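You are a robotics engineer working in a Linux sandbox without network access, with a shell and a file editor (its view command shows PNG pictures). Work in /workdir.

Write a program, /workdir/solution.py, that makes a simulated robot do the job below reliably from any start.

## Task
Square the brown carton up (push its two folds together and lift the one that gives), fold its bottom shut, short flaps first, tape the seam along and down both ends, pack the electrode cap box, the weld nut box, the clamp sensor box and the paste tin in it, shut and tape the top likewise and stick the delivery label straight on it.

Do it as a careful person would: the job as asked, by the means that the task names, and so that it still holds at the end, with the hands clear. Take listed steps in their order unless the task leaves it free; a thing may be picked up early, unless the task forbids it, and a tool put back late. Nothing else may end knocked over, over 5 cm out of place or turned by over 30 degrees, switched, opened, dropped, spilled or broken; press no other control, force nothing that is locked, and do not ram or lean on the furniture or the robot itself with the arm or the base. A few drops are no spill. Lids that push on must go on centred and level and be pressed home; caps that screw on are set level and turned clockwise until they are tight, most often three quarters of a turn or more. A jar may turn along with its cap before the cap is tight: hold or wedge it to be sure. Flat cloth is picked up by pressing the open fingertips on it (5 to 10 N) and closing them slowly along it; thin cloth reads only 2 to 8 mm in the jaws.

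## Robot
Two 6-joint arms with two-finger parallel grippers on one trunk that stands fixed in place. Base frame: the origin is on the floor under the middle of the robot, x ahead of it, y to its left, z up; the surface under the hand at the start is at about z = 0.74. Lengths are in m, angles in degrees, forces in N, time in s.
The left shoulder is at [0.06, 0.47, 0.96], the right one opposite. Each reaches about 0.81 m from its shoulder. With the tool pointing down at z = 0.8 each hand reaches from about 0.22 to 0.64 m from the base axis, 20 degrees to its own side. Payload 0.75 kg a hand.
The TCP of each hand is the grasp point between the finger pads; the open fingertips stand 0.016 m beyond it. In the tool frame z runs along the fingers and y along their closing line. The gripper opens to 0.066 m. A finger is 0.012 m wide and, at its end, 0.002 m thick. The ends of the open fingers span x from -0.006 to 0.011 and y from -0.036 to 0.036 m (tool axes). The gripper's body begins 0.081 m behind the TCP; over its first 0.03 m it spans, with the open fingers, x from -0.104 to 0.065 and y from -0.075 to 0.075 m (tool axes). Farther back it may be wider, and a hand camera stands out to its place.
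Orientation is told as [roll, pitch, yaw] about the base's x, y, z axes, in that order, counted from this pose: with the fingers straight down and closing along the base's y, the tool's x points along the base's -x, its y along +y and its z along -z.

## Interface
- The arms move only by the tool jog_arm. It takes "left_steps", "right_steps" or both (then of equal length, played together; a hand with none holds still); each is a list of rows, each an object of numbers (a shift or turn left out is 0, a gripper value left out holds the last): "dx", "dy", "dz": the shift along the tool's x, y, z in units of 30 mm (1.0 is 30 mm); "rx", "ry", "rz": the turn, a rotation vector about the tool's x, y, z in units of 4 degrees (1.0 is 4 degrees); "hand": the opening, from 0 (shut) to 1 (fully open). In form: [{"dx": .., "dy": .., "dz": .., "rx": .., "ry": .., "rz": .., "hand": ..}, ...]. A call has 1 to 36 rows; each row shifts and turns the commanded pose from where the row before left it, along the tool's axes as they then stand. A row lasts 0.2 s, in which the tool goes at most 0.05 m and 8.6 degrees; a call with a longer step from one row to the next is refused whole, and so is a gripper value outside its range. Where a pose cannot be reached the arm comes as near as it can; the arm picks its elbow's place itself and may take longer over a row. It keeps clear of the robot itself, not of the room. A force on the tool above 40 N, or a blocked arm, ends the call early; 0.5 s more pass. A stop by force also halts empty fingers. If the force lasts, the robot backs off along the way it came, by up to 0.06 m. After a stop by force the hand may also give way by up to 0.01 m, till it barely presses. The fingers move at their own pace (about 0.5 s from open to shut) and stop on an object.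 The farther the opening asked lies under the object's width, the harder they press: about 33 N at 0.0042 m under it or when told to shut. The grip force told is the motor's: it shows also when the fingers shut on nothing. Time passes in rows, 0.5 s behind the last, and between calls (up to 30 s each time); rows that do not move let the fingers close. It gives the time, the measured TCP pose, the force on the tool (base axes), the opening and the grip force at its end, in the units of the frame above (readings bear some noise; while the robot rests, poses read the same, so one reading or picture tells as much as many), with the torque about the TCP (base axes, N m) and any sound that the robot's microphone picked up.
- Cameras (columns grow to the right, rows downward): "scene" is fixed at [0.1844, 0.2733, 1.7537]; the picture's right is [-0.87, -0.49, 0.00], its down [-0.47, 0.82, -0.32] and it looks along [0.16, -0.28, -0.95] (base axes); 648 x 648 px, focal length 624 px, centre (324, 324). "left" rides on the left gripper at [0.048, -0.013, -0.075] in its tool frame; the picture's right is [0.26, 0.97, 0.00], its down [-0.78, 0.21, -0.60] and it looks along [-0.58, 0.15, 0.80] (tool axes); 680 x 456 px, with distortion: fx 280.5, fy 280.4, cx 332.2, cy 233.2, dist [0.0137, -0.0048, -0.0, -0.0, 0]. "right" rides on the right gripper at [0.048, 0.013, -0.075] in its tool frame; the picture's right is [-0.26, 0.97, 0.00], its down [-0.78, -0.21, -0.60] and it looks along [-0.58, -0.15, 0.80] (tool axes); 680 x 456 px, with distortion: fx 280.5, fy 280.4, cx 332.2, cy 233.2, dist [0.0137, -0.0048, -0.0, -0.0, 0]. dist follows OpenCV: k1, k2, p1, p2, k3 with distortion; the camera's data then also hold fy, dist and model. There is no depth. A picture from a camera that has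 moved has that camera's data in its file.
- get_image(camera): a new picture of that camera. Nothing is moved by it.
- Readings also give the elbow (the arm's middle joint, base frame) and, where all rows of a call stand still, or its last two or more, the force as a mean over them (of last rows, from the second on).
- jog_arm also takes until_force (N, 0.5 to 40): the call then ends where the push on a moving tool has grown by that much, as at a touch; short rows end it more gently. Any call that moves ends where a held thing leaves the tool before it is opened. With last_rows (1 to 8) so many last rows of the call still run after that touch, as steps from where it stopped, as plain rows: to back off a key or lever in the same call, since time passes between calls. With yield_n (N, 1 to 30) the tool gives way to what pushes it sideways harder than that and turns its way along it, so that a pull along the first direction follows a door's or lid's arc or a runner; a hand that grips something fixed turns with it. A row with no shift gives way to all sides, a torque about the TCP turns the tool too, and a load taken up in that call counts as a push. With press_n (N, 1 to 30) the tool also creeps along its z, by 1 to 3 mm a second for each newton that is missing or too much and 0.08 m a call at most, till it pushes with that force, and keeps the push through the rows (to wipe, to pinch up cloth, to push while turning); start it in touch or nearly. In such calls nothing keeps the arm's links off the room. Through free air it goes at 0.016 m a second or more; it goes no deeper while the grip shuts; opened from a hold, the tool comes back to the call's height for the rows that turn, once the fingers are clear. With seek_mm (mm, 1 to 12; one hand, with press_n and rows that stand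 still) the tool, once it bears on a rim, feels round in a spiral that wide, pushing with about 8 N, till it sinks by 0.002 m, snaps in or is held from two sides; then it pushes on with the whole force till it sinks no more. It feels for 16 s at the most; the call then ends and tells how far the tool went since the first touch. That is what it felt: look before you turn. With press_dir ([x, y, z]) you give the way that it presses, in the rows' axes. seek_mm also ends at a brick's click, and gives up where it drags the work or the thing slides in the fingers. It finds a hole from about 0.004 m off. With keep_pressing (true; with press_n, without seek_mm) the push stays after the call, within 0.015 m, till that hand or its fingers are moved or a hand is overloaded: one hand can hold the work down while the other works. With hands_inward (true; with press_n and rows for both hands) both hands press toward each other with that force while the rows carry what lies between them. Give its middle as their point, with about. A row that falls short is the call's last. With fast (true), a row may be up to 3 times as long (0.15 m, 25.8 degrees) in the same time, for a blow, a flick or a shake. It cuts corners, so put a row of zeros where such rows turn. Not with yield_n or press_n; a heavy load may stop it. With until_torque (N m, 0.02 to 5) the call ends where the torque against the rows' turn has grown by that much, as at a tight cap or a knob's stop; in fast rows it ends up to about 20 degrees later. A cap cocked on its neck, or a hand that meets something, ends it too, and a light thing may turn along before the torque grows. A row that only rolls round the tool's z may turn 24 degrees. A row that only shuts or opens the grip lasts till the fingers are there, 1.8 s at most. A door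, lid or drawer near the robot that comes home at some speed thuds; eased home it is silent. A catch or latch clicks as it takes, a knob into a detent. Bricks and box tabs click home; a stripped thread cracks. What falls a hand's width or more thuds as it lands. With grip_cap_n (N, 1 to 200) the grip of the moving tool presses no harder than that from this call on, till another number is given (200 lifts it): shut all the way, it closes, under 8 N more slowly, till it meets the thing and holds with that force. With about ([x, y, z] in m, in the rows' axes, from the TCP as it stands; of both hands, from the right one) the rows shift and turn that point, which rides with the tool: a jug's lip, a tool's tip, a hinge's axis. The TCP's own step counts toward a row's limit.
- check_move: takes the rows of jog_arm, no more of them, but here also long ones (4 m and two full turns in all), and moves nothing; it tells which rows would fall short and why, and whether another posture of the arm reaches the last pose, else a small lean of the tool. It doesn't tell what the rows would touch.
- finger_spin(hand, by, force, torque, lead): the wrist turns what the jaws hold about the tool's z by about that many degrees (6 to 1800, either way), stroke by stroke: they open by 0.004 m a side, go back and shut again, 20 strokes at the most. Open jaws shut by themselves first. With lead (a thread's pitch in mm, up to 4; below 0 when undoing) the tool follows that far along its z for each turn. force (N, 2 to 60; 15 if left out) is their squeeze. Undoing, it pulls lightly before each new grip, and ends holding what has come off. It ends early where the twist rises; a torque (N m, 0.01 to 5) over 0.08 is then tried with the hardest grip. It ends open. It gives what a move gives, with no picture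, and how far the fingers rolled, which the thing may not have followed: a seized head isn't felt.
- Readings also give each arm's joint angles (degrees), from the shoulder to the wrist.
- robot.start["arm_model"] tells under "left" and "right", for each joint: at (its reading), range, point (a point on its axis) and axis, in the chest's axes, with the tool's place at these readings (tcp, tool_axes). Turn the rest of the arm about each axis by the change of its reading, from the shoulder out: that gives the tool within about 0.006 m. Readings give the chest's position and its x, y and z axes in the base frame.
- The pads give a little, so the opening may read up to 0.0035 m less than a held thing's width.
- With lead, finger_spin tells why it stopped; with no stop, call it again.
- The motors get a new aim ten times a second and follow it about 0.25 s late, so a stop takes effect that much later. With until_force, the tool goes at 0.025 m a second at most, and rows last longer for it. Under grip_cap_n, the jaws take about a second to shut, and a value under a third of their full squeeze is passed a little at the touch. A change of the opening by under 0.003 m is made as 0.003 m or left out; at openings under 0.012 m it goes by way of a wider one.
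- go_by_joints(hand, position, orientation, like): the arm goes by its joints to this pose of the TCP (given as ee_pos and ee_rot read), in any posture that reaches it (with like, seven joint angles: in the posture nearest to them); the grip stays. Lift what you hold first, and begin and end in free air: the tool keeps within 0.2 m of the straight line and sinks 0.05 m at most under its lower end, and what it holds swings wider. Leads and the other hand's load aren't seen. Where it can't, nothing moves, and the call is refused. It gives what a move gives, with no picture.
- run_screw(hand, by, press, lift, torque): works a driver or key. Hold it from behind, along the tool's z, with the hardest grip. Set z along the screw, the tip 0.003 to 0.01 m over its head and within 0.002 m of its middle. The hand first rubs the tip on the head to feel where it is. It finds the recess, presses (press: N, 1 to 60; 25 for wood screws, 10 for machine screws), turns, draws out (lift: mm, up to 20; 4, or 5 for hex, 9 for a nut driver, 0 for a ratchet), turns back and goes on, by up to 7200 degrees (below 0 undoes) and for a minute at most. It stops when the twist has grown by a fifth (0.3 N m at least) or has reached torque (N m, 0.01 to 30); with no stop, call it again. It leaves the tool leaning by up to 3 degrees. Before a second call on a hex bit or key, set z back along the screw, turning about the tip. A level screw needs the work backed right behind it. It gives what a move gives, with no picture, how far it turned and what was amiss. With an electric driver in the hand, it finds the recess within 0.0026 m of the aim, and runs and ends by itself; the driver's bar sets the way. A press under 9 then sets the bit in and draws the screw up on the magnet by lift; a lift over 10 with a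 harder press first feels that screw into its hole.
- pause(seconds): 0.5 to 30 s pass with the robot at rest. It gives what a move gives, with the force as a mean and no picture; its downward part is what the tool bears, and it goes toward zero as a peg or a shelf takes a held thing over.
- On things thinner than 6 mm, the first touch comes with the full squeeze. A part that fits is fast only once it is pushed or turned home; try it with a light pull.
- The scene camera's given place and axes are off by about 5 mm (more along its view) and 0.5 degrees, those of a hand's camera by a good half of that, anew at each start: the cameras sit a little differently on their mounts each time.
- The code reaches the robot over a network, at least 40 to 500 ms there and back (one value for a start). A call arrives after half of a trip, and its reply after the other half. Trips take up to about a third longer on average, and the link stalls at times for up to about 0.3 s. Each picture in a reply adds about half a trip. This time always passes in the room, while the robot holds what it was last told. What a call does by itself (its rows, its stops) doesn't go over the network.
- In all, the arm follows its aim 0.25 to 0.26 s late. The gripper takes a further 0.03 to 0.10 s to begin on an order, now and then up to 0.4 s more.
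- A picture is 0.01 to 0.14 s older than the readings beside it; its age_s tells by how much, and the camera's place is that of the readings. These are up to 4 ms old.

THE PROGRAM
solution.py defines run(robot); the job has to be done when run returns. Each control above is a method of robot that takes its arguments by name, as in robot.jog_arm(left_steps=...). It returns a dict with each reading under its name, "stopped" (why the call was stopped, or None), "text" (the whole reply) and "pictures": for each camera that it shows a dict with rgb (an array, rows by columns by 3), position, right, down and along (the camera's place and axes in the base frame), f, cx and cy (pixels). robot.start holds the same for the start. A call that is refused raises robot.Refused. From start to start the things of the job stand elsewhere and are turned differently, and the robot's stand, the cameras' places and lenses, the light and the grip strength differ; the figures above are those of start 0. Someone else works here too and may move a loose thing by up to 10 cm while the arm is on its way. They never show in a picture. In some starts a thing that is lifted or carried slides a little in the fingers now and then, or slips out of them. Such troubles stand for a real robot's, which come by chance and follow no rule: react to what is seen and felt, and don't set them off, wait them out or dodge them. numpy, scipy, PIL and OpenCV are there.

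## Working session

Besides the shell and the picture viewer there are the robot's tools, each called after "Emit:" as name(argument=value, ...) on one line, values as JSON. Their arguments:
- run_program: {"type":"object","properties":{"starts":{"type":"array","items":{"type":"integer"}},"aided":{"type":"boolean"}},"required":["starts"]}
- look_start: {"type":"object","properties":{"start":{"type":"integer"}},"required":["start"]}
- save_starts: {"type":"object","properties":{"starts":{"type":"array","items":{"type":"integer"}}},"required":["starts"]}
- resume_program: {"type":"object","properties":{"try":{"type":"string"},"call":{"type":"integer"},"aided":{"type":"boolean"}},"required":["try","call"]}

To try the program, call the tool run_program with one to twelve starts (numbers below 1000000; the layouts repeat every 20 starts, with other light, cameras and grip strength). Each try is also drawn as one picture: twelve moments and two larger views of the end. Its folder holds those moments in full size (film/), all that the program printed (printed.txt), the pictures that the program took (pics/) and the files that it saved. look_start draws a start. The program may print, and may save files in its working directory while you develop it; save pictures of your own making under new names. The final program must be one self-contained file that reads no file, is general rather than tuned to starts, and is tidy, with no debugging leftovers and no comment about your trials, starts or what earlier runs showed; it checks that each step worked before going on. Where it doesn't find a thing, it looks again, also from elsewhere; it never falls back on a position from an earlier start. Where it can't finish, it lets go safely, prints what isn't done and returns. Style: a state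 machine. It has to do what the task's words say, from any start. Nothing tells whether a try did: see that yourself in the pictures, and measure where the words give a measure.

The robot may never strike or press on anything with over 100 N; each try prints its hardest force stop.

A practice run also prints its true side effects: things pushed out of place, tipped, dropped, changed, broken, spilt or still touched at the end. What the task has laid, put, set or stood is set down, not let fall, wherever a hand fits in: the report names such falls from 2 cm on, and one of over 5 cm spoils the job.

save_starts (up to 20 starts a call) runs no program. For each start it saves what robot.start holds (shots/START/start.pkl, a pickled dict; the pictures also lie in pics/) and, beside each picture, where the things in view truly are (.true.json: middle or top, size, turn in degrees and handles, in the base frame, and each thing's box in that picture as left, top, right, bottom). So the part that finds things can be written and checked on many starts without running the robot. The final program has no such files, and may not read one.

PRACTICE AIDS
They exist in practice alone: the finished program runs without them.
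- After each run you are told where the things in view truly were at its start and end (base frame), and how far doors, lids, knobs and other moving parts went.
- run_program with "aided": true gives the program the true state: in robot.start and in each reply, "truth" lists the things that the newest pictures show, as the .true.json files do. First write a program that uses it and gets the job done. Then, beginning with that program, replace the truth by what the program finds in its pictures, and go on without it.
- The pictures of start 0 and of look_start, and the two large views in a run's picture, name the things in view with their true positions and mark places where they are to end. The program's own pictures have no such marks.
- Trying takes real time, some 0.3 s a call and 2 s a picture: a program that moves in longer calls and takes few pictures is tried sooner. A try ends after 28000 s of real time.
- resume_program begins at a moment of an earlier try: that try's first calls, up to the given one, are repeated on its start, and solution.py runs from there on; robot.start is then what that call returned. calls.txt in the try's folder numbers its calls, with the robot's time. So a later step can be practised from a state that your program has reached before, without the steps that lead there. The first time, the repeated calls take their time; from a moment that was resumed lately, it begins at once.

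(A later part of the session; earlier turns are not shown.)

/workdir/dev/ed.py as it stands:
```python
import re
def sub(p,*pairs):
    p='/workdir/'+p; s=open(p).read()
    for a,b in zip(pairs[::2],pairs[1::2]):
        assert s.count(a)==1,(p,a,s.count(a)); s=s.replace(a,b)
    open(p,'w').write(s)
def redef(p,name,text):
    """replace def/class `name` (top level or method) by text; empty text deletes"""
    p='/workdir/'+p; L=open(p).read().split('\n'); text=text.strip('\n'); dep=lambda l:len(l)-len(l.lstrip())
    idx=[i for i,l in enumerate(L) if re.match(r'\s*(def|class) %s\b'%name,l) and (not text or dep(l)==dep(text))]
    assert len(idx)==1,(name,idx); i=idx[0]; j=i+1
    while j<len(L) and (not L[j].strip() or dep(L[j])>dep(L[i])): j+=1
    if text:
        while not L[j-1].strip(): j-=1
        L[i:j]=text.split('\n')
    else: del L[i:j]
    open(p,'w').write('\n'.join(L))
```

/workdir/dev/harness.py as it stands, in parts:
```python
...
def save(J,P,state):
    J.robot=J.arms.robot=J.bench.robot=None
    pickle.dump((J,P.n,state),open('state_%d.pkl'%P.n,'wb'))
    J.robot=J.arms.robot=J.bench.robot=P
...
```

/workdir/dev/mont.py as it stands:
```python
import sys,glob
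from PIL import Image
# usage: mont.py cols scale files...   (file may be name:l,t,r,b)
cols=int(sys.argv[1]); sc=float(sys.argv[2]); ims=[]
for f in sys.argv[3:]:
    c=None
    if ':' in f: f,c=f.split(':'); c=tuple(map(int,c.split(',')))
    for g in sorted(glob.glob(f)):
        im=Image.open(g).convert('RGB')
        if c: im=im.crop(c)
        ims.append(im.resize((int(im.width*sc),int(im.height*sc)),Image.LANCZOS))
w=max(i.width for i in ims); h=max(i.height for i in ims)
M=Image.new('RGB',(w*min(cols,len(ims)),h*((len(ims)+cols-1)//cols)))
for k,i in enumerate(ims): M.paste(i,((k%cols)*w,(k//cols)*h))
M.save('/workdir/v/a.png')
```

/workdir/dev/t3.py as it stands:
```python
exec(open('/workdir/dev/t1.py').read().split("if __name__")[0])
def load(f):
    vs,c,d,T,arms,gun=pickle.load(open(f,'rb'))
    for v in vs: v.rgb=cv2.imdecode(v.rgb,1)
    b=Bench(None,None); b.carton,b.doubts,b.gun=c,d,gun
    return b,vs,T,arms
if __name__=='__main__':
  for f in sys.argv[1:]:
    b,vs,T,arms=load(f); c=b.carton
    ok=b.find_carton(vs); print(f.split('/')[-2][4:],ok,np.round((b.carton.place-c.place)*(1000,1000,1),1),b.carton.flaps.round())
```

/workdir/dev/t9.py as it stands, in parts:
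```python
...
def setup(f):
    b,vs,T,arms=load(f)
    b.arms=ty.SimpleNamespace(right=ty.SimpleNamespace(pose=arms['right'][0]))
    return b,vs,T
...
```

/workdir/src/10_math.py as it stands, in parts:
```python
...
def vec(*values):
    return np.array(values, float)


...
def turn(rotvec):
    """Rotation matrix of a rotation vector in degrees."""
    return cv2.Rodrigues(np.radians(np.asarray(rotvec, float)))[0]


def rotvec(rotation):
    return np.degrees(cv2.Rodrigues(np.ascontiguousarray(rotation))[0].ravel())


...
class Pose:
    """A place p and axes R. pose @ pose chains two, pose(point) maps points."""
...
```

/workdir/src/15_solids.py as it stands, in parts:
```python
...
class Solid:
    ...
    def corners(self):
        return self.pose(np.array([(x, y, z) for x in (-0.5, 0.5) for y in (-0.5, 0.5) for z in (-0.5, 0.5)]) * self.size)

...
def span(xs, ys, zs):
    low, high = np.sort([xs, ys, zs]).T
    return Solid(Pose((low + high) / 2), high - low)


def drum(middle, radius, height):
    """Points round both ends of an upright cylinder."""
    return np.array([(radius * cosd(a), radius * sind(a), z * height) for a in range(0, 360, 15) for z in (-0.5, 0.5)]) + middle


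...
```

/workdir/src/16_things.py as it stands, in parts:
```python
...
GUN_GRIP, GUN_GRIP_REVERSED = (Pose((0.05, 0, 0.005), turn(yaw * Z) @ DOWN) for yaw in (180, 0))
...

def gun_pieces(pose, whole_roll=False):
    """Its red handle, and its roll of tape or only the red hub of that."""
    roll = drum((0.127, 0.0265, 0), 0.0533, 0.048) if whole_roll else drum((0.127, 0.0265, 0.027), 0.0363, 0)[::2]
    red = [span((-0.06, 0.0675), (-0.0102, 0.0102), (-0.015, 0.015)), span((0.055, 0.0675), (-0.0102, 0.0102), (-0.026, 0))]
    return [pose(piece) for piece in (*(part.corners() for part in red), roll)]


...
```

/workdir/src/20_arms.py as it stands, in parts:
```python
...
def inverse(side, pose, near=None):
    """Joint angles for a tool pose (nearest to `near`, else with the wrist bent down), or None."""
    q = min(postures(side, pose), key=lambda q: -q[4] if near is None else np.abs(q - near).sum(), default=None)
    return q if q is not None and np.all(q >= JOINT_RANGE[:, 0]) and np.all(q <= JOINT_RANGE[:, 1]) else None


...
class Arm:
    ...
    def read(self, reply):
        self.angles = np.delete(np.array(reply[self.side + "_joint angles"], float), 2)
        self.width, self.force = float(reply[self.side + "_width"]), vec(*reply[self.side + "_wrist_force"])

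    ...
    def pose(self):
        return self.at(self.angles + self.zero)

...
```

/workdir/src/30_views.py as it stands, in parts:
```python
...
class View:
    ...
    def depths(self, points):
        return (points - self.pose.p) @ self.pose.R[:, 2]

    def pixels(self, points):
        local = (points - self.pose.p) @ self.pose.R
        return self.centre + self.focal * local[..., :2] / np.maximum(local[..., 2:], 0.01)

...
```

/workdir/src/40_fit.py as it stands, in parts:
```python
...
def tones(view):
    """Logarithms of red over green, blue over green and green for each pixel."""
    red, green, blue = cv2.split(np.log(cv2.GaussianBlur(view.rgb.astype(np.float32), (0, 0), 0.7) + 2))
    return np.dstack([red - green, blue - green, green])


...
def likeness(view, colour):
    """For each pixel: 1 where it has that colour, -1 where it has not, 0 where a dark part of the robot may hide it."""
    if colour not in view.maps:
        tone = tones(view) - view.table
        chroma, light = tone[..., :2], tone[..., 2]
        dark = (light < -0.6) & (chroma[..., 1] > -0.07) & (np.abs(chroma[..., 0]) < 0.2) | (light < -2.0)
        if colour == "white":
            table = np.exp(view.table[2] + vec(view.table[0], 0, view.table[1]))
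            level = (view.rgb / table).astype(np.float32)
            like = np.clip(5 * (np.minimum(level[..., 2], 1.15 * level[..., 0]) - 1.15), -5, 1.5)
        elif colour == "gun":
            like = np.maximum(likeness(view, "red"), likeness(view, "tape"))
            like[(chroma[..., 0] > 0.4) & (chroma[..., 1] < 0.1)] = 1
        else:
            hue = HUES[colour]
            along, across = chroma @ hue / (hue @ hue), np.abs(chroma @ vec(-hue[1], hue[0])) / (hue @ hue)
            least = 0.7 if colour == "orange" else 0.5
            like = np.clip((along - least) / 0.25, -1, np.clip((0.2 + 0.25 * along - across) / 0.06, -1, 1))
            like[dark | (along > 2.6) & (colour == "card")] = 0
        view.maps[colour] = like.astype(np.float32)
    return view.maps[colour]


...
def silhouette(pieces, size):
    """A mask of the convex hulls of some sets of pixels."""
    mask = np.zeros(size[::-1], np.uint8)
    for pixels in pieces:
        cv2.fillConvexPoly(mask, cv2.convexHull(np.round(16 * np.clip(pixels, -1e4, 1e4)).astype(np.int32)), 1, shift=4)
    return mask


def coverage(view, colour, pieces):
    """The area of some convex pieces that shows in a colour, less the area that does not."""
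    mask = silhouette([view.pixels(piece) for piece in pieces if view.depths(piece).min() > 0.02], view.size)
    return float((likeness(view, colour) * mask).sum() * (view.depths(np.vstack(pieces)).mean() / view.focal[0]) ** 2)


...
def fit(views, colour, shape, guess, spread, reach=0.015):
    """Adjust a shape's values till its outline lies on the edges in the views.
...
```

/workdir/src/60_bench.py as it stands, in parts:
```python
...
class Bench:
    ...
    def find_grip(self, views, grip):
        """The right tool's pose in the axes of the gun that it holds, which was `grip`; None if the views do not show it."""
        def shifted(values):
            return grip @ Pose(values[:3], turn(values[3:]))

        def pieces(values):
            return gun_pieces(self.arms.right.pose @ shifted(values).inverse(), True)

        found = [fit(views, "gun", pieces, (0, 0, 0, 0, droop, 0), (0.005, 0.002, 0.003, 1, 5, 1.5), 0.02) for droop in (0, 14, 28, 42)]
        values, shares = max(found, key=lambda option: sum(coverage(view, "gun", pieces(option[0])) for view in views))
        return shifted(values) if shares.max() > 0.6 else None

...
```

```bash
cd /workdir; cat > dev/t12.py <<'EOF'
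exec(open('/workdir/dev/t9.py').read().split("if __name__=='__main__':\n  for")[0])
def truth(b,T):
    t=T['red tape gun']; g=b.arms.right.pose@GUN_GRIP.inverse()
    h,c=g.inverse()(np.array(t['handles'][0])),g.inverse()(np.array(t['centre']))
    d=c-h
    return np.degrees(np.arctan2(-d[2],d[0])), c
def one(f):
    try: b,vs,T=setup(f)
    except Exception as e: return None
    if 'red tape gun' not in T or not T['red tape gun'].get('handles'): return None
    td,c=truth(b,T)
    r=b.find_grip(vs,GUN_GRIP)
    if r is None: return f,len(vs),td,None,None
    g=b.arms.right.pose@r.inverse(); g0=b.arms.right.pose@GUN_GRIP.inverse()
    est=g0.inverse()(g(0.093,0.0175,0))
    return f,len(vs),td,rotvec((GUN_GRIP.inverse()@r).R)[1],(est-c)*1000
if __name__=='__main__':
    from multiprocessing import Pool
    fs=sorted(glob.glob('/workdir/runs/1*/grip_*.pkl'))
    R=[r for r in Pool(2).map(one,fs) if r]
    for n in (2,3):
        rs=[r for r in R if r[1]==n]; ok=[r for r in rs if r[3] is not None]
        e=np.array([r[3]-r[2] for r in ok]); c=np.array([r[4] for r in ok])
        print(n,'views:',len(rs),'none',len(rs)-len(ok),'err median %.1f sd %.1f'%(np.median(e),e.std()),'>4:',(np.abs(e-np.median(e))>4).sum(),'centre',np.median(c,0).round(1),c.std(0).round(1))
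        if len(sys.argv)>1:
            for r in rs:
                if r[3] is None or abs(r[3]-r[2]-np.median(e))>3.5: print('  ',r[0][14:-4],round(r[2],1),r[3] and round(r[3],1),None if r[4] is None else r[4].round())
EOF
time python dev/t12.py
python - <<'EOF'
exec(open('/workdir/dev/ed.py').read())
sub('src/40_fit.py','''            like = np.maximum(likeness(view, "red"), likeness(view, "tape"))
''','''            pink = np.where(light > -1.2, np.clip((chroma @ vec(1, 0.8) - 0.125) / 0.03, -1, 1), -1)
            like = np.max([likeness(view, "red"), likeness(view, "tape"), pink], 0)
''')
EOF
time python dev/t12.py v
```

```text
2 views: 173 none 45 err median -0.0 sd 1.8 >4: 8 centre [ 1.9 -1.1 -2.8] [2.  2.1 2.8]
3 views: 53 none 0 err median -0.0 sd 1.2 >4: 1 centre [ 1.  -3.  -2.3] [1.6 2.5 3.4]
2 views: 173 none 42 err median 0.2 sd 4.7 >4: 11 centre [ 2.3 -1.5 -3. ] [2.2 1.9 4.1]
   104_start13/grip_228 20.5 None None
   104_start13/grip_231 20.5 None None
   104_start13/grip_234 19.7 None None
   105_start13/grip_396 12.5 16.1 [-1. -1. -3.]
   110_start13/grip_260 4.6 None None
   110_start13/grip_332 5.5 None None
   110_start13/grip_341 5.8 None None
   112_start0/grip_193 0.1 None None
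   112_start0/grip_218 0.5 None None
   112_start0/grip_243 0.0 None None
   112_start0/grip_268 -0.0 None None
   112_start0/grip_293 0.6 None None
   112_start0/grip_318 0.8 None None
   112_start11/grip_207 7.8 11.4 [-3.  1. -5.]
   112_start11/grip_232 31.6 None None
   112_start11/grip_237 6.9 12.4 [-4.  1. -6.]
   112_start11/grip_267 -3.1 None None
   112_start11/grip_322 28.7 None None
   112_start12/grip_178 2.2 None None
   112_start12/grip_203 2.2 11.9 [-0. -4. -6.]
   112_start12/grip_228 1.7 29.5 [ -4.  -4. -20.]
   112_start12/grip_253 2.8 None None
   112_start12/grip_529 1.8 None None
   112_start14/grip_223 3.2 None None
   112_start14/grip_499 4.7 None None
   112_start14/grip_501 4.7 None None
   112_start16/grip_204 1.7 None None
   112_start16/grip_229 2.3 None None
   112_start16/grip_254 -0.8 None None
   112_start16/grip_279 0.2 None None
   112_start16/grip_304 0.8 None None
   112_start16/grip_329 1.2 None None
   112_start18/grip_190 1.1 14.6 [  3.  -3. -10.]
   112_start18/grip_215 2.2 9.2 [ 4. -4. -3.]
   112_start18/grip_240 1.6 None None
   112_start18/grip_265 2.2 8.5 [ 4. -3. -2.]
   112_start18/grip_290 2.5 31.9 [ -4.  -3. -23.]
   112_start18/grip_315 2.5 31.2 [ -3.  -3. -24.]
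   112_start19/grip_240 2.5 None None
   112_start19/grip_265 2.2 None None
   112_start19/grip_290 3.2 None None
   112_start19/grip_329 13.2 17.3 [ 2.  1. -3.]
   112_start19/grip_334 12.6 None None
   112_start19/grip_337 3.4 None None
   112_start19/grip_339 3.4 None None
   112_start6/grip_195 28.4 None None
   112_start6/grip_200 9.6 15.0 [-3. -1. -2.]
   112_start6/grip_228 27.7 None None
   112_start6/grip_236 8.2 13.1 [-2. -2. -1.]
   112_start6/grip_513 32.0 None None
   112_start6/grip_538 31.2 None None
   112_start6/grip_563 44.6 None None
   112_start6/grip_571 2.7 None None
   112_start6/grip_573 2.7 None None
   112_start9/grip_260 4.3 11.3 [ 1. -2. -4.]
   112_start9/grip_285 1.8 None None
3 views: 53 none 7 err median 0.1 sd 1.0 >4: 0 centre [ 2.2 -3.5 -2.9] [2.1 2.4 3.4]
   102_start11/grip_491 32.2 None None
   102_start11/grip_541 26.5 None None
   102_start11/grip_566 25.7 None None
   102_start4/grip_192 1.7 None None
   102_start6/grip_189 22.5 None None
   102_start6/grip_471 29.7 None None
   111_start13/grip_247 6.8 None None
real	0m26.556s
user	0m47.513s
sys	0m2.837s

real	0m25.361s
user	0m48.386s
sys	0m1.218s
```

```bash
cd /workdir; cat > dev/t13.py <<'EOF'
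exec(open('/workdir/dev/t12.py').read().split("if __name__=='__main__':\n    from")[0])
rows=[]
for f in sys.argv[1:]:
    b,vs,T=setup('/workdir/runs/'+f+'.pkl')
    td,c=truth(b,T)
    grip=GUN_GRIP
    def shifted(values): return grip @ Pose(values[:3], turn(values[3:]))
    def pieces(values): return gun_pieces(b.arms.right.pose @ shifted(values).inverse(), True)
    print(f,round(td,1))
    for droop in (0,14,28,42):
        v,s=fit(vs, "gun", pieces, (0, 0, 0, 0, droop, 0), (0.005, 0.002, 0.003, 1, 5, 1.5), 0.02)
        print('  ',np.round(v[:3]*1000),np.round(v[3:],1),np.round(s,2),[round(1e4*coverage(view,'gun',pieces(v)),1) for view in vs])
    view=vs[-1]
    im=view.rgb.copy()
    v=np.array([0,0,0,0,td,0])
    for p in pieces(v)+gun_pieces(b.arms.right.pose @ shifted(v).inverse())[-1:]:
        cv2.polylines(im,[cv2.convexHull(view.pixels(p).astype(np.int32))],True,(0,255,0),1)
    like=np.clip((likeness(view,'gun')+1)*127,0,255).astype(np.uint8)
    rows.append(np.hstack([im,np.dstack([like]*3)]))
M=np.vstack(rows); M=cv2.resize(M,None,fx=0.7,fy=0.7,interpolation=cv2.INTER_AREA)
Image.fromarray(M).save('/workdir/v/a.png')
EOF
python dev/t13.py 112_start0/grip_193 112_start18/grip_290 112_start6/grip_563 102_start6/grip_471
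```

```text
112_start0/grip_193 0.1
   [-2. -1.  3.] [ 0.9  0.1 -0. ] [0.14 0.78] [9.4, 8.4]
   [-3. -1.  2.] [0.9 1.3 0.1] [0.31 0.78] [10.5, 9.0]
   [-3. -1. -1.] [-0.1 17.9  0.2] [0.11 0.59] [0.5, 44.5]
   [0. 0. 0.] [ 0. 42.  0.] [0.   0.21] [0.0, 64.6]
112_start18/grip_290 2.5
   [-1. -1. -1.] [1.1 2.1 0.3] [0.5  0.81] [17.5, 9.9]
   [-1. -1. -1.] [1.1 2.2 0.2] [0.5  0.81] [17.6, 9.8]
   [-1. -1.  2.] [0.1 5.2 0.4] [0.57 0.7 ] [17.9, 9.3]
   [-4. -2. -3.] [-0.4 31.9  0.4] [0.37 0.66] [-24.9, 71.8]
112_start6/grip_563 44.6
   [0. 0. 0.] [0. 0. 0.] [0.07 0.32] [0.2, 10.2]
   [-4. -1. -3.] [ 0.2 35.5 -0.9] [0.47 0.45] [13.7, 69.1]
   [-6. -0.  1.] [ 0.6 40.5 -0.3] [0.52 0.5 ] [13.3, 74.1]
   [-7. -0.  3.] [ 0.6 42.4 -0.2] [0.55 0.51] [12.6, 75.3]
102_start6/grip_471 29.7
   [0. 0. 0.] [0. 0. 0.] [0.   0.02 0.2 ] [-30.1, -20.8, 10.3]
   [-6. -1.  3.] [-0.4 27.1  0.1] [0.57 0.49 0.54] [15.9, 35.5, 67.3]
   [-6. -1.  3.] [-0.4 27.4  0.2] [0.57 0.46 0.58] [15.9, 35.7, 68.0]
   [-6. -1.  3.] [-0.5 27.5  0.3] [0.59 0.46 0.57] [15.9, 35.7, 68.1]
```

View /workdir/v/a.png

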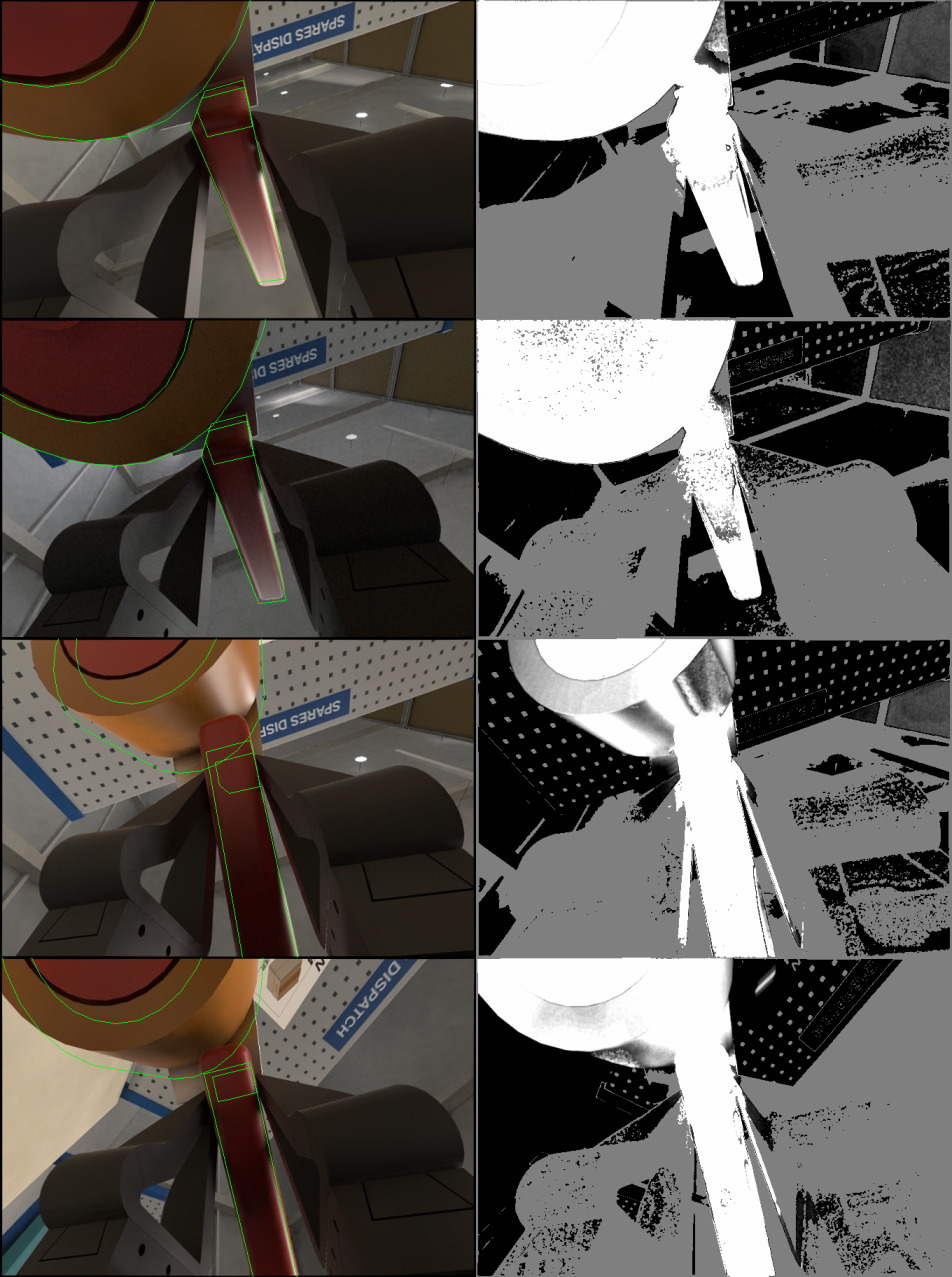

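```bash
cd /workdir; grep -n "def pixels" -A16 src/30_views.py; grep -n "def drum" -A6 src/*.py; cat > dev/t14.py <<'EOF'
exec(open('/workdir/dev/t12.py').read().split("if __name__=='__main__':\n    from")[0])
def gp(pose,cut):
    ps=gun_pieces(Pose(),True)
    roll=ps[-1]
    if cut: ps=ps+[roll[roll[:,0]<cut]]
    return [pose(p) for p in ps]
def one(f):
    try: b,vs,T=setup(f)
    except Exception as e: return None
    if 'red tape gun' not in T or not T['red tape gun'].get('handles'): return None
    td,c=truth(b,T); out={}
    g0=b.arms.right.pose@GUN_GRIP.inverse()
    for lim in (9,-0.7,-1.2):
      for v in vs:
        tone=tones(v)-v.table; chroma,light=tone[...,:2],tone[...,2]
        pink = np.where(light > lim, np.clip((chroma @ vec(1, 0.8) - 0.125) / 0.03, -1, 1), -1)
        like = np.max([likeness(v, "red"), likeness(v, "tape"), pink], 0)
        like[(chroma[..., 0] > 0.4) & (chroma[..., 1] < 0.1)] = 1
        v.maps['gun']=like.astype(np.float32)
      for cut in (0,0.14):
        def shifted(values): return GUN_GRIP @ Pose(values[:3], turn(values[3:]))
        def pieces(values): return gp(b.arms.right.pose @ shifted(values).inverse(), cut)
        found=[fit(vs, "gun", pieces, (0, 0, 0, 0, droop, 0), (0.005, 0.002, 0.003, 1, 5, 1.5), 0.02) for droop in (0,14,28,42)]
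        def pix(o):
            view=vs[-1]
            mask = silhouette([view.pixels(piece) for piece in pieces(o[0]) if view.depths(piece).min() > 0.02], view.size)
            return float((likeness(view, 'gun') * mask).sum())
        for name,key in (('sum',lambda o:o[1].sum()),('hand',lambda o:o[1][-1]),('pix',pix)):
            v,s=max(found,key=key)
            g=b.arms.right.pose@shifted(v).inverse()
            out[lim,cut,name]=(v[4]-td,s.max(),(g0.inverse()(g(0.093,0.0175,0))-c)*1000)
    return f,len(vs),out
if __name__=='__main__':
    from multiprocessing import Pool
    fs=sorted(glob.glob('/workdir/runs/1*/grip_*.pkl'))
    R=[r for r in Pool(2).map(one,fs) if r]
    pickle.dump(R,open('/tmp/R.pkl','wb'))
    for k in R[0][2]:
      print(k,end=' ')
      for n in (2,3):
        e=np.array([r[2][k][0] for r in R if r[1]==n]); s=np.array([r[2][k][1] for r in R if r[1]==n]); c=np.array([r[2][k][2] for r in R if r[1]==n])
        print('| n%d sd %.1f >4: %d >8: %d  share min %.2f p5 %.2f'%(n,e.std(),(abs(e)>4).sum(),(abs(e)>8).sum(),s.min(),np.percentile(s,5)),c.std(0).round(1),end=' ')
      print()
EOF
time python dev/t14.py
```

```text
38:    def pixels(self, points):
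39-        local = (points - self.pose.p) @ self.pose.R
40-        return self.centre + self.focal * local[..., :2] / np.maximum(local[..., 2:], 0.01)
41-
42-    def rays(self, pixels):
43-        flat = (np.asarray(pixels, float) - self.centre) / self.focal
44-        rays = np.concatenate([flat, np.ones_like(flat[..., :1])], -1) @ self.pose.R.T
45-        return rays / np.linalg.norm(rays, axis=-1, keepdims=True)
46-
47-    def on_level(self, pixels, z):
48-        """Where the pixels' rays meet the level plane at height z."""
49-        rays = self.rays(pixels)
50-        return self.pose.p + rays * (z - self.pose.p[2]) / np.minimum(rays[..., 2:], -1e-3)
51-
52-    def shows(self, pixels, border=4):
53-        return np.all((pixels > border) & (pixels < self.size - 1 - border), axis=-1)
54-
src/15_solids.py:30:def drum(middle, radius, height):
src/15_solids.py-31-    """Points round both ends of an upright cylinder."""
src/15_solids.py-32-    return np.array([(radius * cosd(a), radius * sind(a), z * height) for a in range(0, 360, 15) for z in (-0.5, 0.5)]) + middle
src/15_solids.py-33-
src/15_solids.py-34-
src/15_solids.py-35-class Crowd:
src/15_solids.py-36-    """Solids gathered for quick tests of distance."""
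(9, 0, 'sum') | n2 sd 2.2 >4: 18 >8: 2  share min 0.25 p5 0.46 [2.  2.  2.6] | n3 sd 1.2 >4: 1 >8: 0  share min 0.64 p5 0.64 [1.5 2.5 3.4] 
(9, 0, 'hand') | n2 sd 4.3 >4: 43 >8: 17  share min 0.25 p5 0.46 [2.6 2.1 3.7] | n3 sd 3.4 >4: 8 >8: 5  share min 0.64 p5 0.65 [2.1 2.6 3.6] 
(9, 0, 'pix') | n2 sd 14.8 >4: 88 >8: 71  share min 0.11 p5 0.18 [7.6 2.  9.7] | n3 sd 18.6 >4: 28 >8: 26  share min 0.28 p5 0.30 [ 9.   2.6 14.2] 
(9, 0.14, 'sum') | n2 sd 2.0 >4: 13 >8: 1  share min 0.38 p5 0.52 [2.3 1.7 2.7] | n3 sd 1.9 >4: 6 >8: 0  share min 0.60 p5 0.60 [1.4 2.5 3.3] 
(9, 0.14, 'hand') | n2 sd 4.2 >4: 32 >8: 15  share min 0.47 p5 0.52 [3.  1.7 3.3] | n3 sd 2.4 >4: 7 >8: 1  share min 0.60 p5 0.62 [1.5 2.5 3.5] 
(9, 0.14, 'pix') | n2 sd 2.5 >4: 18 >8: 4  share min 0.38 p5 0.51 [2.6 1.8 2.8] | n3 sd 2.9 >4: 8 >8: 2  share min 0.59 p5 0.60 [1.8 2.5 3.6] 
(-0.7, 0, 'sum') | n2 sd 1.8 >4: 6 >8: 2  share min 0.49 p5 0.62 [1.9 1.8 3.2] | n3 sd 1.1 >4: 0 >8: 0  share min 0.64 p5 0.66 [1.7 2.4 3.2] 
(-0.7, 0, 'hand') | n2 sd 2.1 >4: 10 >8: 2  share min 0.50 p5 0.63 [2.2 1.8 3.4] | n3 sd 2.0 >4: 2 >8: 1  share min 0.64 p5 0.67 [1.6 2.2 3.5] 
(-0.7, 0, 'pix') | n2 sd 12.7 >4: 56 >8: 46  share min 0.12 p5 0.20 [6.5 1.9 9.3] | n3 sd 17.8 >4: 23 >8: 23  share min 0.20 p5 0.24 [ 8.3  2.4 13.3] 
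(-0.7, 0.14, 'sum') | n2 sd 1.3 >4: 2 >8: 0  share min 0.61 p5 0.74 [2.7 1.6 2.8] | n3 sd 1.0 >4: 0 >8: 0  share min 0.61 p5 0.62 [1.4 2.5 3.3] 
(-0.7, 0.14, 'hand') | n2 sd 1.8 >4: 3 >8: 2  share min 0.48 p5 0.71 [2.4 1.6 2.9] | n3 sd 1.2 >4: 1 >8: 0  share min 0.60 p5 0.62 [1.3 2.4 3.3] 
(-0.7, 0.14, 'pix') | n2 sd 1.5 >4: 5 >8: 2  share min 0.43 p5 0.67 [2.3 1.6 3. ] | n3 sd 1.0 >4: 0 >8: 0  share min 0.60 p5 0.61 [1.4 2.3 3.3] 
(-1.2, 0, 'sum') | n2 sd 1.8 >4: 8 >8: 1  share min 0.38 p5 0.59 [2.8 2.  3.1] | n3 sd 1.2 >4: 0 >8: 0  share min 0.55 p5 0.59 [2.1 2.4 3.3] 
(-1.2, 0, 'hand') | n2 sd 3.0 >4: 11 >8: 7  share min 0.38 p5 0.55 [3. 2. 4.] | n3 sd 3.4 >4: 3 >8: 3  share min 0.55 p5 0.58 [2.5 2.5 3.3] 
(-1.2, 0, 'pix') | n2 sd 12.0 >4: 80 >8: 70  share min 0.13 p5 0.37 [6.2 1.9 8.8] | n3 sd 14.7 >4: 32 >8: 32  share min 0.28 p5 0.31 [ 6.2  2.3 10.5] 
(-1.2, 0.14, 'sum') | n2 sd 1.6 >4: 5 >8: 2  share min 0.58 p5 0.70 [2.  1.7 2.7] | n3 sd 1.3 >4: 0 >8: 0  share min 0.55 p5 0.60 [1.5 2.5 3.3] 
(-1.2, 0.14, 'hand') | n2 sd 4.8 >4: 9 >8: 8  share min 0.17 p5 0.56 [2.6 1.8 4. ] | n3 sd 2.8 >4: 4 >8: 3  share min 0.56 p5 0.59 [1.7 2.4 3.4] 
(-1.2, 0.14, 'pix') | n2 sd 3.1 >4: 8 >8: 6  share min 0.33 p5 0.53 [2.4 1.7 3.7] | n3 sd 3.2 >4: 2 >8: 2  share min 0.55 p5 0.58 [1.8 2.5 3.5] 
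real	1m57.361s
user	3m46.771s
sys	0m2.668s
```

```bash
cd /workdir; python - <<'EOF'
exec(open('/workdir/dev/ed.py').read())
sub('src/40_fit.py','light > -1.2, np.clip((chroma','light > -0.7, np.clip((chroma')
redef('src/16_things.py','gun_pieces','''def gun_pieces(pose, whole_roll=False):
    """Its red handle and the red hub of its roll; or the whole roll, and its rear part for a camera that is too near to see all."""
    roll, hub = drum((0.127, 0.0265, 0), 0.0533, 0.048), drum((0.127, 0.0265, 0.027), 0.0363, 0)[::2]
    pieces = [span((-0.06, 0.0675), (-0.0102, 0.0102), (-0.015, 0.015)).corners(), span((0.055, 0.0675), (-0.0102, 0.0102), (-0.026, 0)).corners()]
    return [pose(piece) for piece in pieces + ([roll, roll[roll[:, 0] < 0.14]] if whole_roll else [hub])]
''')
sub('src/60_bench.py','''        values, shares = max(found, key=lambda option: sum(coverage(view, "gun", pieces(option[0])) for view in views))
        return shifted(values) if shares.max() > 0.6 else None''','''        values, shares = max(found, key=lambda option: option[1].sum())
        return shifted(values) if shares.max() > 0.45 else None''')
EOF
python dev/t12.py v; sed -n '/== square/,/== stand/p' runs/112_start13/log.txt | cut -c1-190 | head -90
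```

```text
2 views: 173 none 0 err median -0.1 sd 1.3 >4: 2 centre [ 1.5 -0.8 -2.1] [2.7 1.6 2.8]
   112_start16/grip_254 -0.8 2.8 [-2. -3. -3.]
   112_start6/grip_513 32.0 27.6 [-4. -4. -2.]
   112_start6/grip_538 31.2 23.7 [-3. -4.  3.]
3 views: 53 none 0 err median 0.1 sd 1.0 >4: 0 centre [ 0.9 -1.7 -2.8] [1.4 2.5 3.3]
#93 t219 cpu20 pic29 == square
   #93 enter l 1.0 (P[340,-190,740][180,0,-168],-15,-0.01,40) r 1.0 (P[340,-190,740][180,0,-168],0,-0.01)
   #98 t230 flat_carton ok (338,-205,16.0) sp2 [0,0,0,0] | (336,-206,16.2) z747 sp2.0
    #100 f (336,-206,16.2) z747 sp2.0 [-3,6,6] [-7,1,5]
    #106 f (334,-198,15.3) z747 sp2.5 [-6,16,6] [11,-15,0]
    #108 f (334,-192,15.8) z785 sp13.5 [-3,9,3] [10,-11,-5]
   slack 11.8
   FAILED #109 the fold does not give ['square']
square: the fold does not give
#109 t250 cpu20 pic35 == recover
#114 t259 cpu20 pic35 == clear
#114 t259 cpu21 pic35 == square
   #114 enter l 0.6 (P[340,-190,740][180,0,-168],0,0.015,40) r 1.0 (P[340,-190,740][180,0,-168],0,-0.01)
   #119 t262 flat_carton ok (342,-189,18.4) sp2 [0,0,0,0] | (340,-190,18.4) z747 sp2.0
   #119 enter l 0.7 (P[340,-190,740][180,0,-168],-15,-0.01,40) r 1.0 (P[340,-190,740][180,0,-168],0,-0.01)
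   #124 t266 flat_carton ok (342,-189,18.3) sp2 [0,0,0,0] | (340,-190,18.4) z747 sp2.0
    #126 f (340,-190,18.4) z747 sp2.0 [-3,6,8] [-7,0,5]
    #131 f (338,-182,18.2) z747 sp2.4 [-6,16,5] [13,-16,0]
    #133 f (336,-178,18.2) z784 sp14.3 [-2,9,5] [11,-12,-5]
   slack 10.7
   FAILED #134 the fold does not give ['square']
square: the fold does not give
#134 t286 cpu21 pic44 == recover
#138 t292 cpu21 pic44 == clear
#138 t292 cpu22 pic44 == square
   #138 enter l 0.8 (P[340,-190,740][180,0,-168],-15,-0.01,40) r 1.0 (P[340,-190,740][180,0,-168],0,-0.01)
   #143 t295 flat_carton ok (342,-183,18.0) sp2 [0,0,0,0] | (340,-184,17.9) z747 sp2.2
    #145 f (340,-184,17.9) z747 sp2.2 [-3,6,7] [-3,0,4]
    #150 f (338,-177,17.4) z748 sp2.9 [-4,16,10] [14,-15,-5]
    #152 f (336,-172,17.4) z786 sp13.9 [-3,11,7] [12,-10,-5]
   slack 10.5
   FAILED #153 the fold does not give ['square']
square: the fold does not give
#153 t315 cpu22 pic50 == recover
#157 t321 cpu22 pic50 == clear
#157 t321 cpu23 pic50 == square
   #157 enter l 0.9 (P[340,-190,740][180,0,-168],-15,-0.01,40) r 1.0 (P[340,-190,740][180,0,-168],0,-0.01)
   #162 t325 flat_carton ok (340,-178,17.4) sp2 [0,0,0,0] | (338,-178,17.2) z747 sp2.1
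    #164 f (338,-178,17.2) z747 sp2.1 [-3,6,8] [-3,0,4]
    #170 f (336,-170,16.7) z747 sp2.6 [-9,20,8] [9,-14,0]
    #172 f (341,-174,18.4) z747 sp2.4 [-3,4,2] [10,1,-5]
   slack -16.8
    #174 f (342,-177,18.7) z747 sp2.0 [5,-7,-8] [5,1,-5]
    #177 f (342,-177,18.7) z747 sp2.0 [0,-1,-6] [0,1,-8]
   #182 t362 carton ok (343,-175,19.2) sp2 [0,0,0,0] | (342,-177,18.7) z747 sp2.0
   FAILED #182 the carton has fallen flat again ['square']
square: the carton has fallen flat again
#182 t362 cpu24 pic61 == recover
#182 t362 cpu24 pic61 == clear
   #182 enter l 0.5 P[0,0,7][0,0,180]
   #185 t370 item ok clamp (430,96,18.2) | [429,94,757] -162.0
   #188 enter l 1.0 P[280,320,757][180,0,0]
#199 t400 cpu25 pic63 == clear
#199 t400 cpu25 pic63 == square
   #199 enter l 1.0 (P[340,-190,740][180,0,-168],-15,0.015,40) r 1.0 (P[340,-190,740][180,0,-168],0,-0.01)
   #204 t407 carton ok (344,-177,18.8) sp2 [0,0,0,0] | (342,-177,18.7) z747 sp2.0
    #206 f (342,-177,18.7) z747 sp2.0 [-3,7,9] [-7,0,6]
    #212 f (340,-169,17.8) z747 sp2.6 [-8,19,8] [10,-14,0]
    #214 f (338,-164,17.6) z785 sp18.0 [0,9,4] [12,-9,-4]
   slack 8.2
   FAILED #215 the fold does not give ['square']
square: the fold does not give
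#215 t428 cpu26 pic69 == recover
#219 t434 cpu26 pic69 == clear
#219 t434 cpu26 pic69 == square
   #219 enter l 0.8 (P[340,-190,740][180,0,-168],-15,-0.01,40) r 1.0 (P[340,-190,740][180,0,-168],0,-0.01)
   #224 t437 flat_carton ok (346,-161,20.9) sp2 [0,0,0,0] | (344,-162,21.2) z748 sp3.2
   #224 enter l 1.0 (P[340,-190,740][180,0,-168],-15,0.015,40) r 1.0 (P[340,-190,740][180,0,-168],0,-0.01)
   #229 t441 flat_carton ok (347,-161,21.0) sp2 [0,0,0,0] | (344,-162,21.2) z748 sp3.2
    #231 f (344,-162,21.2) z748 sp3.2 [-4,9,12] [-8,-1,5]
    #237 f (340,-154,20.2) z749 sp3.8 [-5,18,9] [12,-14,0]
    #239 f (340,-148,20.2) z786 sp15.5 b[0,0,0,3] [-2,8,1] [9,-9,-5]
   slack 9.3
   FAILED #240 the fold does not give ['square']
square: the fold does not give
#240 t461 cpu27 pic78 == give_up
#240 t461 cpu27 pic78 == recover
#244 t468 cpu27 pic78 == tidy
   #247 t472 gun ok (342,-661,-0.3) [[0.333, -0.663, 0.769]]
   #250 t474 gun ok (341,-661,-0.4) [[0.333, -0.663, 0.769]]
   #250 enter r 1.0 (P[50,0,5][0,0,180],0)
   #254 t484 gun ok (340,-661,-0.8) [[0.333, -0.663, 0.769]]
   #257 enter r 1.0 (P[50,0,5][0,0,180],0)
   #264 t508 gun ok (313,-576,16.5) [[0.306, -0.578, 0.769]]
#264 t508 cpu28 pic86 == free_hands
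#264 t508 cpu28 pic86 == withdraw
not done: square the carton up, shut and tape the bottom, pack the electrode cap box, pack the weld nut box, pack the clamp sensor box, pack the paste tin, shut and tape the top, stick the l
end #266 t521 cpu28
```

```bash
cd /workdir; for d in runs/112_start*; do echo "${d##*_}: $(grep -B2 -A2 'slack' $d/log.txt | grep -E ' f |slack' | sed -E 's/ +#[0-9]+ f \([^)]*\)//; s/ b\[[^]]*\]//; s/ t\[[^]]*\]//' | head -5 | tr '\n' '|' | cut -c1-230)"; done; sed -n '/== square/,/== stand/p' runs/112_start17/log.txt | grep -v "==\|enter\|^square" | cut -c1-150 | head -60
```

```text
start0:  z747 sp2.1 [2,14,1] [-9,-16,4]| z784 sp29.2 [-2,10,3] [-3,-6,-5]|   slack 1.2| z802 sp43.7 [9,-2,-10] [-2,-4,-6]| z764 sp13.9 [3,-4,-8] [-1,1,-8]|
start11:  z747 sp2.0 [1,16,6] [-2,-12,1]| z784 sp28.9 [-4,12,3] [0,-7,-7]|   slack 1.9| z802 sp43.3 [4,-1,-10] [0,-5,-6]| z764 sp13.6 [-1,0,-8] [1,1,-8]|
start12:  z748 sp2.7 [-4,19,4] [4,-18,-1]| z784 sp28.5 [-8,19,4] [6,-10,-6]|   slack 4.2| z801 sp42.8 [5,-3,-10] [7,-7,-4]| z762 sp12.8 [1,0,-8] [-1,1,-9]|
start13:  z747 sp2.5 [-6,16,6] [11,-15,0]| z785 sp13.5 [-3,9,3] [10,-11,-5]|   slack 11.8| z747 sp2.4 [-6,16,5] [13,-16,0]| z784 sp14.3 [-2,9,5] [11,-12,-5]|
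start14:  z747 sp2.4 [-6,24,6] [8,-18,-1]| z784 sp29.0 [-5,13,5] [9,-13,-4]|   slack 2.2| z803 sp44.2 [8,-10,-12] [9,-9,-2]| z765 sp14.3 [1,-1,-7] [-1,0,-7]|
start16:  z747 sp2.0 [-10,21,8] [9,-16,-3]| z784 sp28.2 [-4,12,5] [-1,-6,-6]|   slack 1.5| z802 sp43.2 [3,0,-11] [1,-3,-6]| z764 sp13.8 [-1,-1,-7] [0,1,-9]|
start17:  z747 sp2.2 [-4,20,8] [6,-16,-2]| z747 sp2.0 [0,2,3] [0,0,-8]|   slack -15.1| z747 sp2.0 [3,-7,-10] [0,1,-8]| z747 sp2.0 [0,-1,-6] [0,2,-7]|
start18:  z747 sp2.2 [-4,18,10] [11,-17,0]| z784 sp29.1 [0,3,2] [10,-8,-5]|   slack 1.1| z804 sp44.3 [4,-6,-12] [10,-4,-5]| z763 sp13.1 [0,-2,-8] [0,1,-8]|
start19:  z748 sp3.0 [-9,21,11] [13,-16,-5]| z785 sp29.3 [-4,13,5] [14,-10,-2]|   slack 1.5| z806 sp45.4 [1,-4,-10] [13,-7,-1]| z765 sp14.4 [1,0,-8] [0,1,-7]|
start2:  z747 sp2.1 [-6,20,6] [3,-16,-1]| z785 sp29.4 [-4,12,5] [5,-7,-7]|   slack 1.6| z804 sp44.7 [5,-3,-12] [2,-5,-5]| z764 sp14.1 [-1,-2,-8] [0,1,-8]|
start6:  z747 sp2.0 [0,17,4] [-2,-14,1]| z784 sp28.8 [-6,14,4] [-1,-7,-8]|   slack 2.7| z802 sp43.4 [5,-2,-11] [-1,-5,-6]| z764 sp13.8 [0,-2,-7] [0,1,-9]|
start9:  z747 sp2.0 [-11,28,8] [5,-17,0]| z786 sp2.0 [-11,24,9] [8,-17,-3]|   slack 14.7| z747 sp2.0 [2,14,4] [3,-16,1]| z784 sp28.7 [-7,17,7] [8,-10,-5]|
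   #67 t168 flat_carton ok (307,-150,8.0) sp2 [0,0,0,0] | (306,-152,8.1) z747 sp2.0
    #69 f (306,-152,8.1) z747 sp2.0 [-3,4,7] [-4,-1,6]
    #73 f (305,-145,7.7) z747 sp2.2 [-4,20,8] [6,-16,-2]
    #75 f (307,-153,9.6) z747 sp2.0 [0,2,3] [0,0,-8]
   slack -15.1
    #77 f (307,-153,9.6) z747 sp2.0 [3,-7,-10] [0,1,-8]
    #80 f (307,-153,9.6) z747 sp2.0 [0,-1,-6] [0,2,-7]
   #85 t201 carton ok (309,-154,9.4) sp2 [0,0,0,0] | (307,-153,9.6) z747 sp2.0
   FAILED #85 the carton has fallen flat again ['square']
   #90 t206 carton ok (308,-151,9.3) sp2 [0,0,0,0] | (307,-153,9.6) z747 sp2.0
    #92 f (307,-153,9.6) z747 sp2.0 [-2,3,7] [-4,0,5]
    #98 f (306,-146,8.9) z747 sp2.0 [-5,19,5] [8,-15,0]
    #100 f (310,-151,10.3) z748 sp2.0 [-1,4,3] [2,1,-8]
   slack -12.5
    #102 f (311,-154,10.6) z747 sp2.0 [4,-6,-8] [0,0,-8]
    #105 f (311,-154,10.6) z747 sp2.0 [1,-1,-7] [1,0,-8]
   #110 t242 carton ok (313,-155,10.2) sp1 [0,0,0,0] | (311,-154,10.6) z747 sp2.0
   FAILED #110 the carton has fallen flat again ['square']
   #115 t247 carton ok (312,-152,10.1) sp2 [0,0,0,0] | (311,-154,10.6) z747 sp2.0
    #117 f (311,-154,10.6) z747 sp2.0 [-3,4,7] [-4,0,6]
    #123 f (308,-148,9.6) z747 sp2.0 [-5,17,5] [5,-13,-3]
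    #125 f (306,-142,9.9) z794 sp2.0 b[1,-3,3,0] [-2,9,4] [4,-13,-15]
   slack 11.9
   FAILED #126 the fold does not give ['square']
   #135 t274 flat_carton ok (309,-146,9.7) sp2 [0,0,0,0] | (309,-148,10.0) z747 sp2.0
    #137 f (309,-148,10.0) z747 sp2.0 [-3,6,10] [-6,-1,9]
    #143 f (307,-141,9.6) z747 sp2.0 [-7,21,6] [4,-13,0]
    #145 f (306,-136,9.9) z793 sp2.0 b[0,-3,4,0] [-4,12,6] [4,-14,-16]
   slack 12.9
   FAILED #146 the fold does not give ['square']
   #155 t301 flat_carton ok (308,-140,9.7) sp2 [0,0,0,0] | (307,-142,10.0) z747 sp2.0
    #157 f (307,-142,10.0) z747 sp2.0 [-6,12,15] [-6,-2,10]
   STOP #162 t310 stopped in row 10 (left hand): the force on the tool passed its limit at 40 N (the readings are from after the stop); the commanded 
   FAILED #162 stopped in row 10 (left hand): the force on the tool passed its limit at 40 N (the readings are from after the stop); the commanded pos
   #175 t324 carton ok (306,-128,9.1) sp2 [0,0,0,0] | (305,-130,9.6) z747 sp2.0
   #180 t328 carton ok (306,-128,9.1) sp2 [0,0,0,0] | (305,-130,9.6) z747 sp2.0
    #182 f (305,-130,9.6) z747 sp2.0 [-3,4,6] [-5,-2,6]
    #188 f (304,-122,6.7) z747 sp2.0 [-4,19,4] [6,-15,1]
   STOP #189 t342 stopped in row 19 (right hand): the force on the tool passed its limit at 40 N (the readings are from after the stop); the commanded
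   FAILED #189 stopped in row 19 (right hand): the force on the tool passed its limit at 40 N (the readings are from after the stop); the commanded po
   #197 t353 gun ok (343,-656,-0.7) [[0.338, -0.662, 0.769]]
   #200 t354 gun ok (343,-656,-0.8) [[0.338, -0.662, 0.769]]
   #204 t364 gun ok (341,-661,0.5) [[0.338, -0.662, 0.769]]
   #214 t387 gun ok (292,-481,20.9) [[0.287, -0.482, 0.769]]
not done: square the carton up, shut and tape the bottom, pack the electrode cap box, pack the weld nut box, pack the clamp sensor box, pack the paste
end #217 t401 cpu25
```

```bash
cd /workdir; ls runs/112_start17/pics | sed -n 1,400p | grep png | awk 'NR>20' | head -60 | tr '\n' ' '; echo; for s in $(seq 0 19); do f=$(ls shots/$s/*scene*.true.json shots/$s/pics/*scene*.true.json 2>/dev/null | head -1); python - "$f" $s <<'EOF'
import sys,json,numpy as np
j=json.load(open(sys.argv[1])); T={t['name']:t for t in (j if isinstance(j,list) else j.get('things',[]))}
try:
    w=[np.array(T[n]['centre']) for n in ('brown carton','brown carton back wall','brown carton left wall')]
    c=(w[0]+w[1])/2; d=w[2]-c; yaw=np.degrees(np.arctan2(d[1],d[0]))-90
    print(sys.argv[2],np.round(c[:2],3),round(yaw), 'near corner x %.3f'%(c[0]-0.1375*np.cos(np.radians(yaw))-0.205*abs(np.sin(np.radians(yaw)))))
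except Exception as e: print(sys.argv[2],e)
EOF
done
```

```text
052_scene.png 053_right.png 065_scene.png 066_left.png 084_scene.png 085_left.png 086_right.png 088_scene.png 092_scene.png 094_scene.png 096_scene.png 100_scene.png 103_scene.png 104_left.png 105_right.png 108_scene.png 109_left.png 110_right.png 112_scene.png 118_scene.png 120_scene.png 122_scene.png 126_scene.png 129_scene.png 130_left.png 131_right.png 134_scene.png 135_left.png 136_right.png 138_scene.png 144_scene.png 146_scene.png 154_scene.png 155_left.png 156_right.png 158_scene.png 164_scene.png 166_scene.png 174_scene.png 175_left.png 176_right.png 178_scene.png 195_scene.png 196_left.png 197_right.png 200_scene.png 201_left.png 202_right.png 204_scene.png 210_scene.png 218_scene.png 219_right.png 221_scene.png 222_right.png 225_scene.png 226_right.png 236_scene.png 237_right.png 
0 [ 0.364 -0.164] -15 near corner x 0.180
1 [ 0.374 -0.244] -13 near corner x 0.193
2 [ 0.326 -0.262] -3 near corner x 0.178
3 [ 0.48  -0.232] -12 near corner x 0.302
4 [ 0.385 -0.2  ] 0 near corner x 0.247
5 [ 0.385 -0.3  ] 0 near corner x 0.247
6 [ 0.343 -0.225] -11 near corner x 0.169
7 [ 0.335 -0.25 ] 0 near corner x 0.198
8 [ 0.466 -0.272] 6 near corner x 0.309
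9 [ 0.382 -0.288] -2 near corner x 0.237
10 [ 0.38  -0.278] -12 near corner x 0.202
11 [ 0.337 -0.237] -10 near corner x 0.167
12 [ 0.4   -0.303] -2 near corner x 0.256
13 'brown carton'
14 [ 0.39  -0.344] 5 near corner x 0.234
15 [ 0.362 -0.246] -6 near corner x 0.206
16 [ 0.435 -0.2  ] 0 near corner x 0.297
17 'brown carton'
18 [ 0.373 -0.244] 14 near corner x 0.189
19 [ 0.383 -0.236] 25 near corner x 0.171
```

```bash
cd /workdir; python dev/mont.py 2 1.6 runs/112_start17/pics/146_scene.png:150,60,570,400 runs/112_start17/pics/210_scene.png:150,60,570,400 runs/112_start17/pics/155_left.png runs/112_start17/pics/156_right.png; python -c "
from PIL import Image; im=Image.open('/workdir/v/a.png'); print(im.size); im.resize((im.size[0]*6//10,im.size[1]*6//10)).save('/workdir/v/a.png')"
```

```text
(2176, 1458)
```

View /workdir/v/a.png

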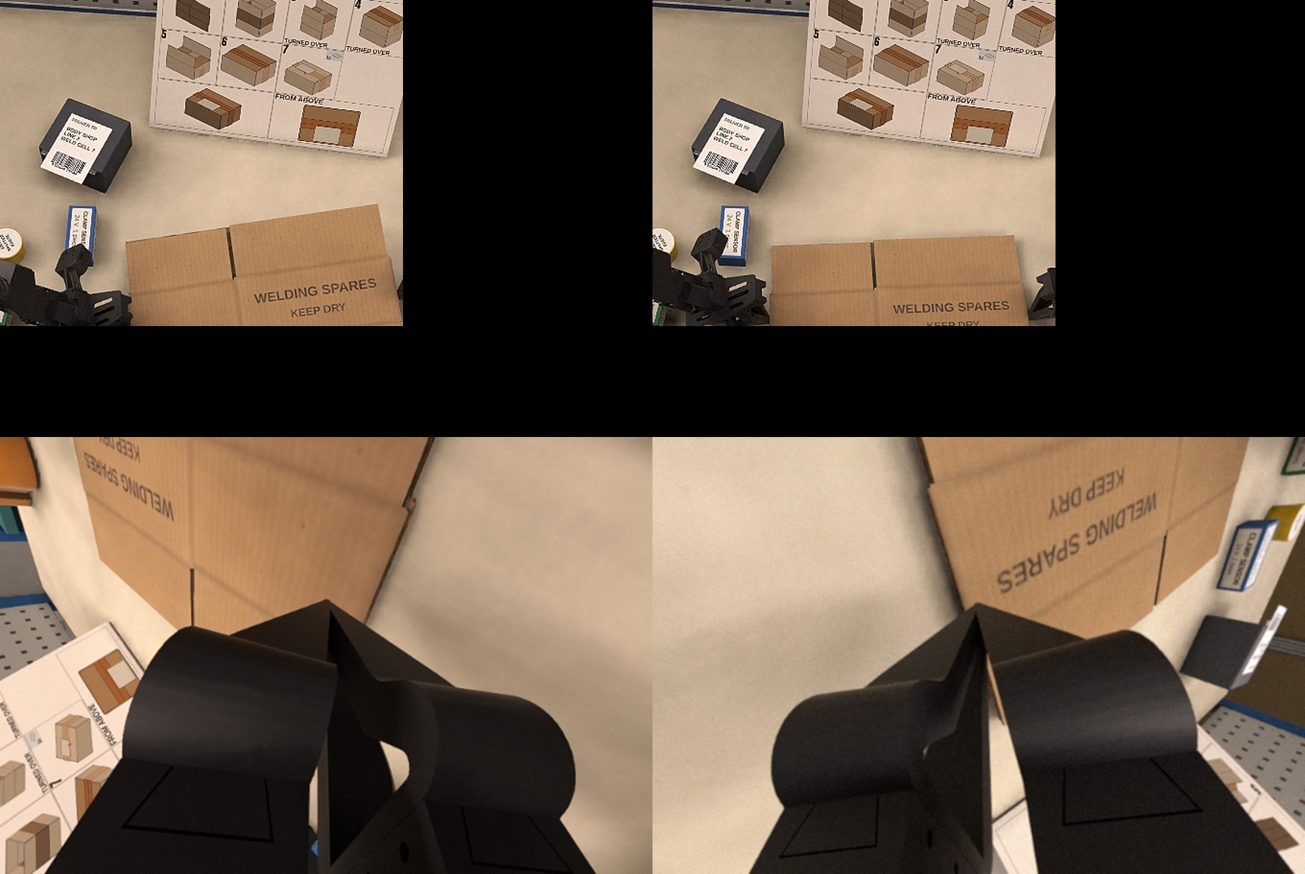

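```bash
cd /workdir; python dev/mont.py 2 1.3 runs/112_start17/pics/144_scene.png:130,250,630,600 runs/112_start17/pics/146_scene.png:130,250,630,600 runs/112_start13/pics/$(ls runs/112_start13/pics | grep scene.png | sed -n 14p):130,250,630,600 runs/112_start13/pics/$(ls runs/112_start13/pics | grep scene.png | sed -n 13p):130,250,630,600
```

```text
(no output)
```

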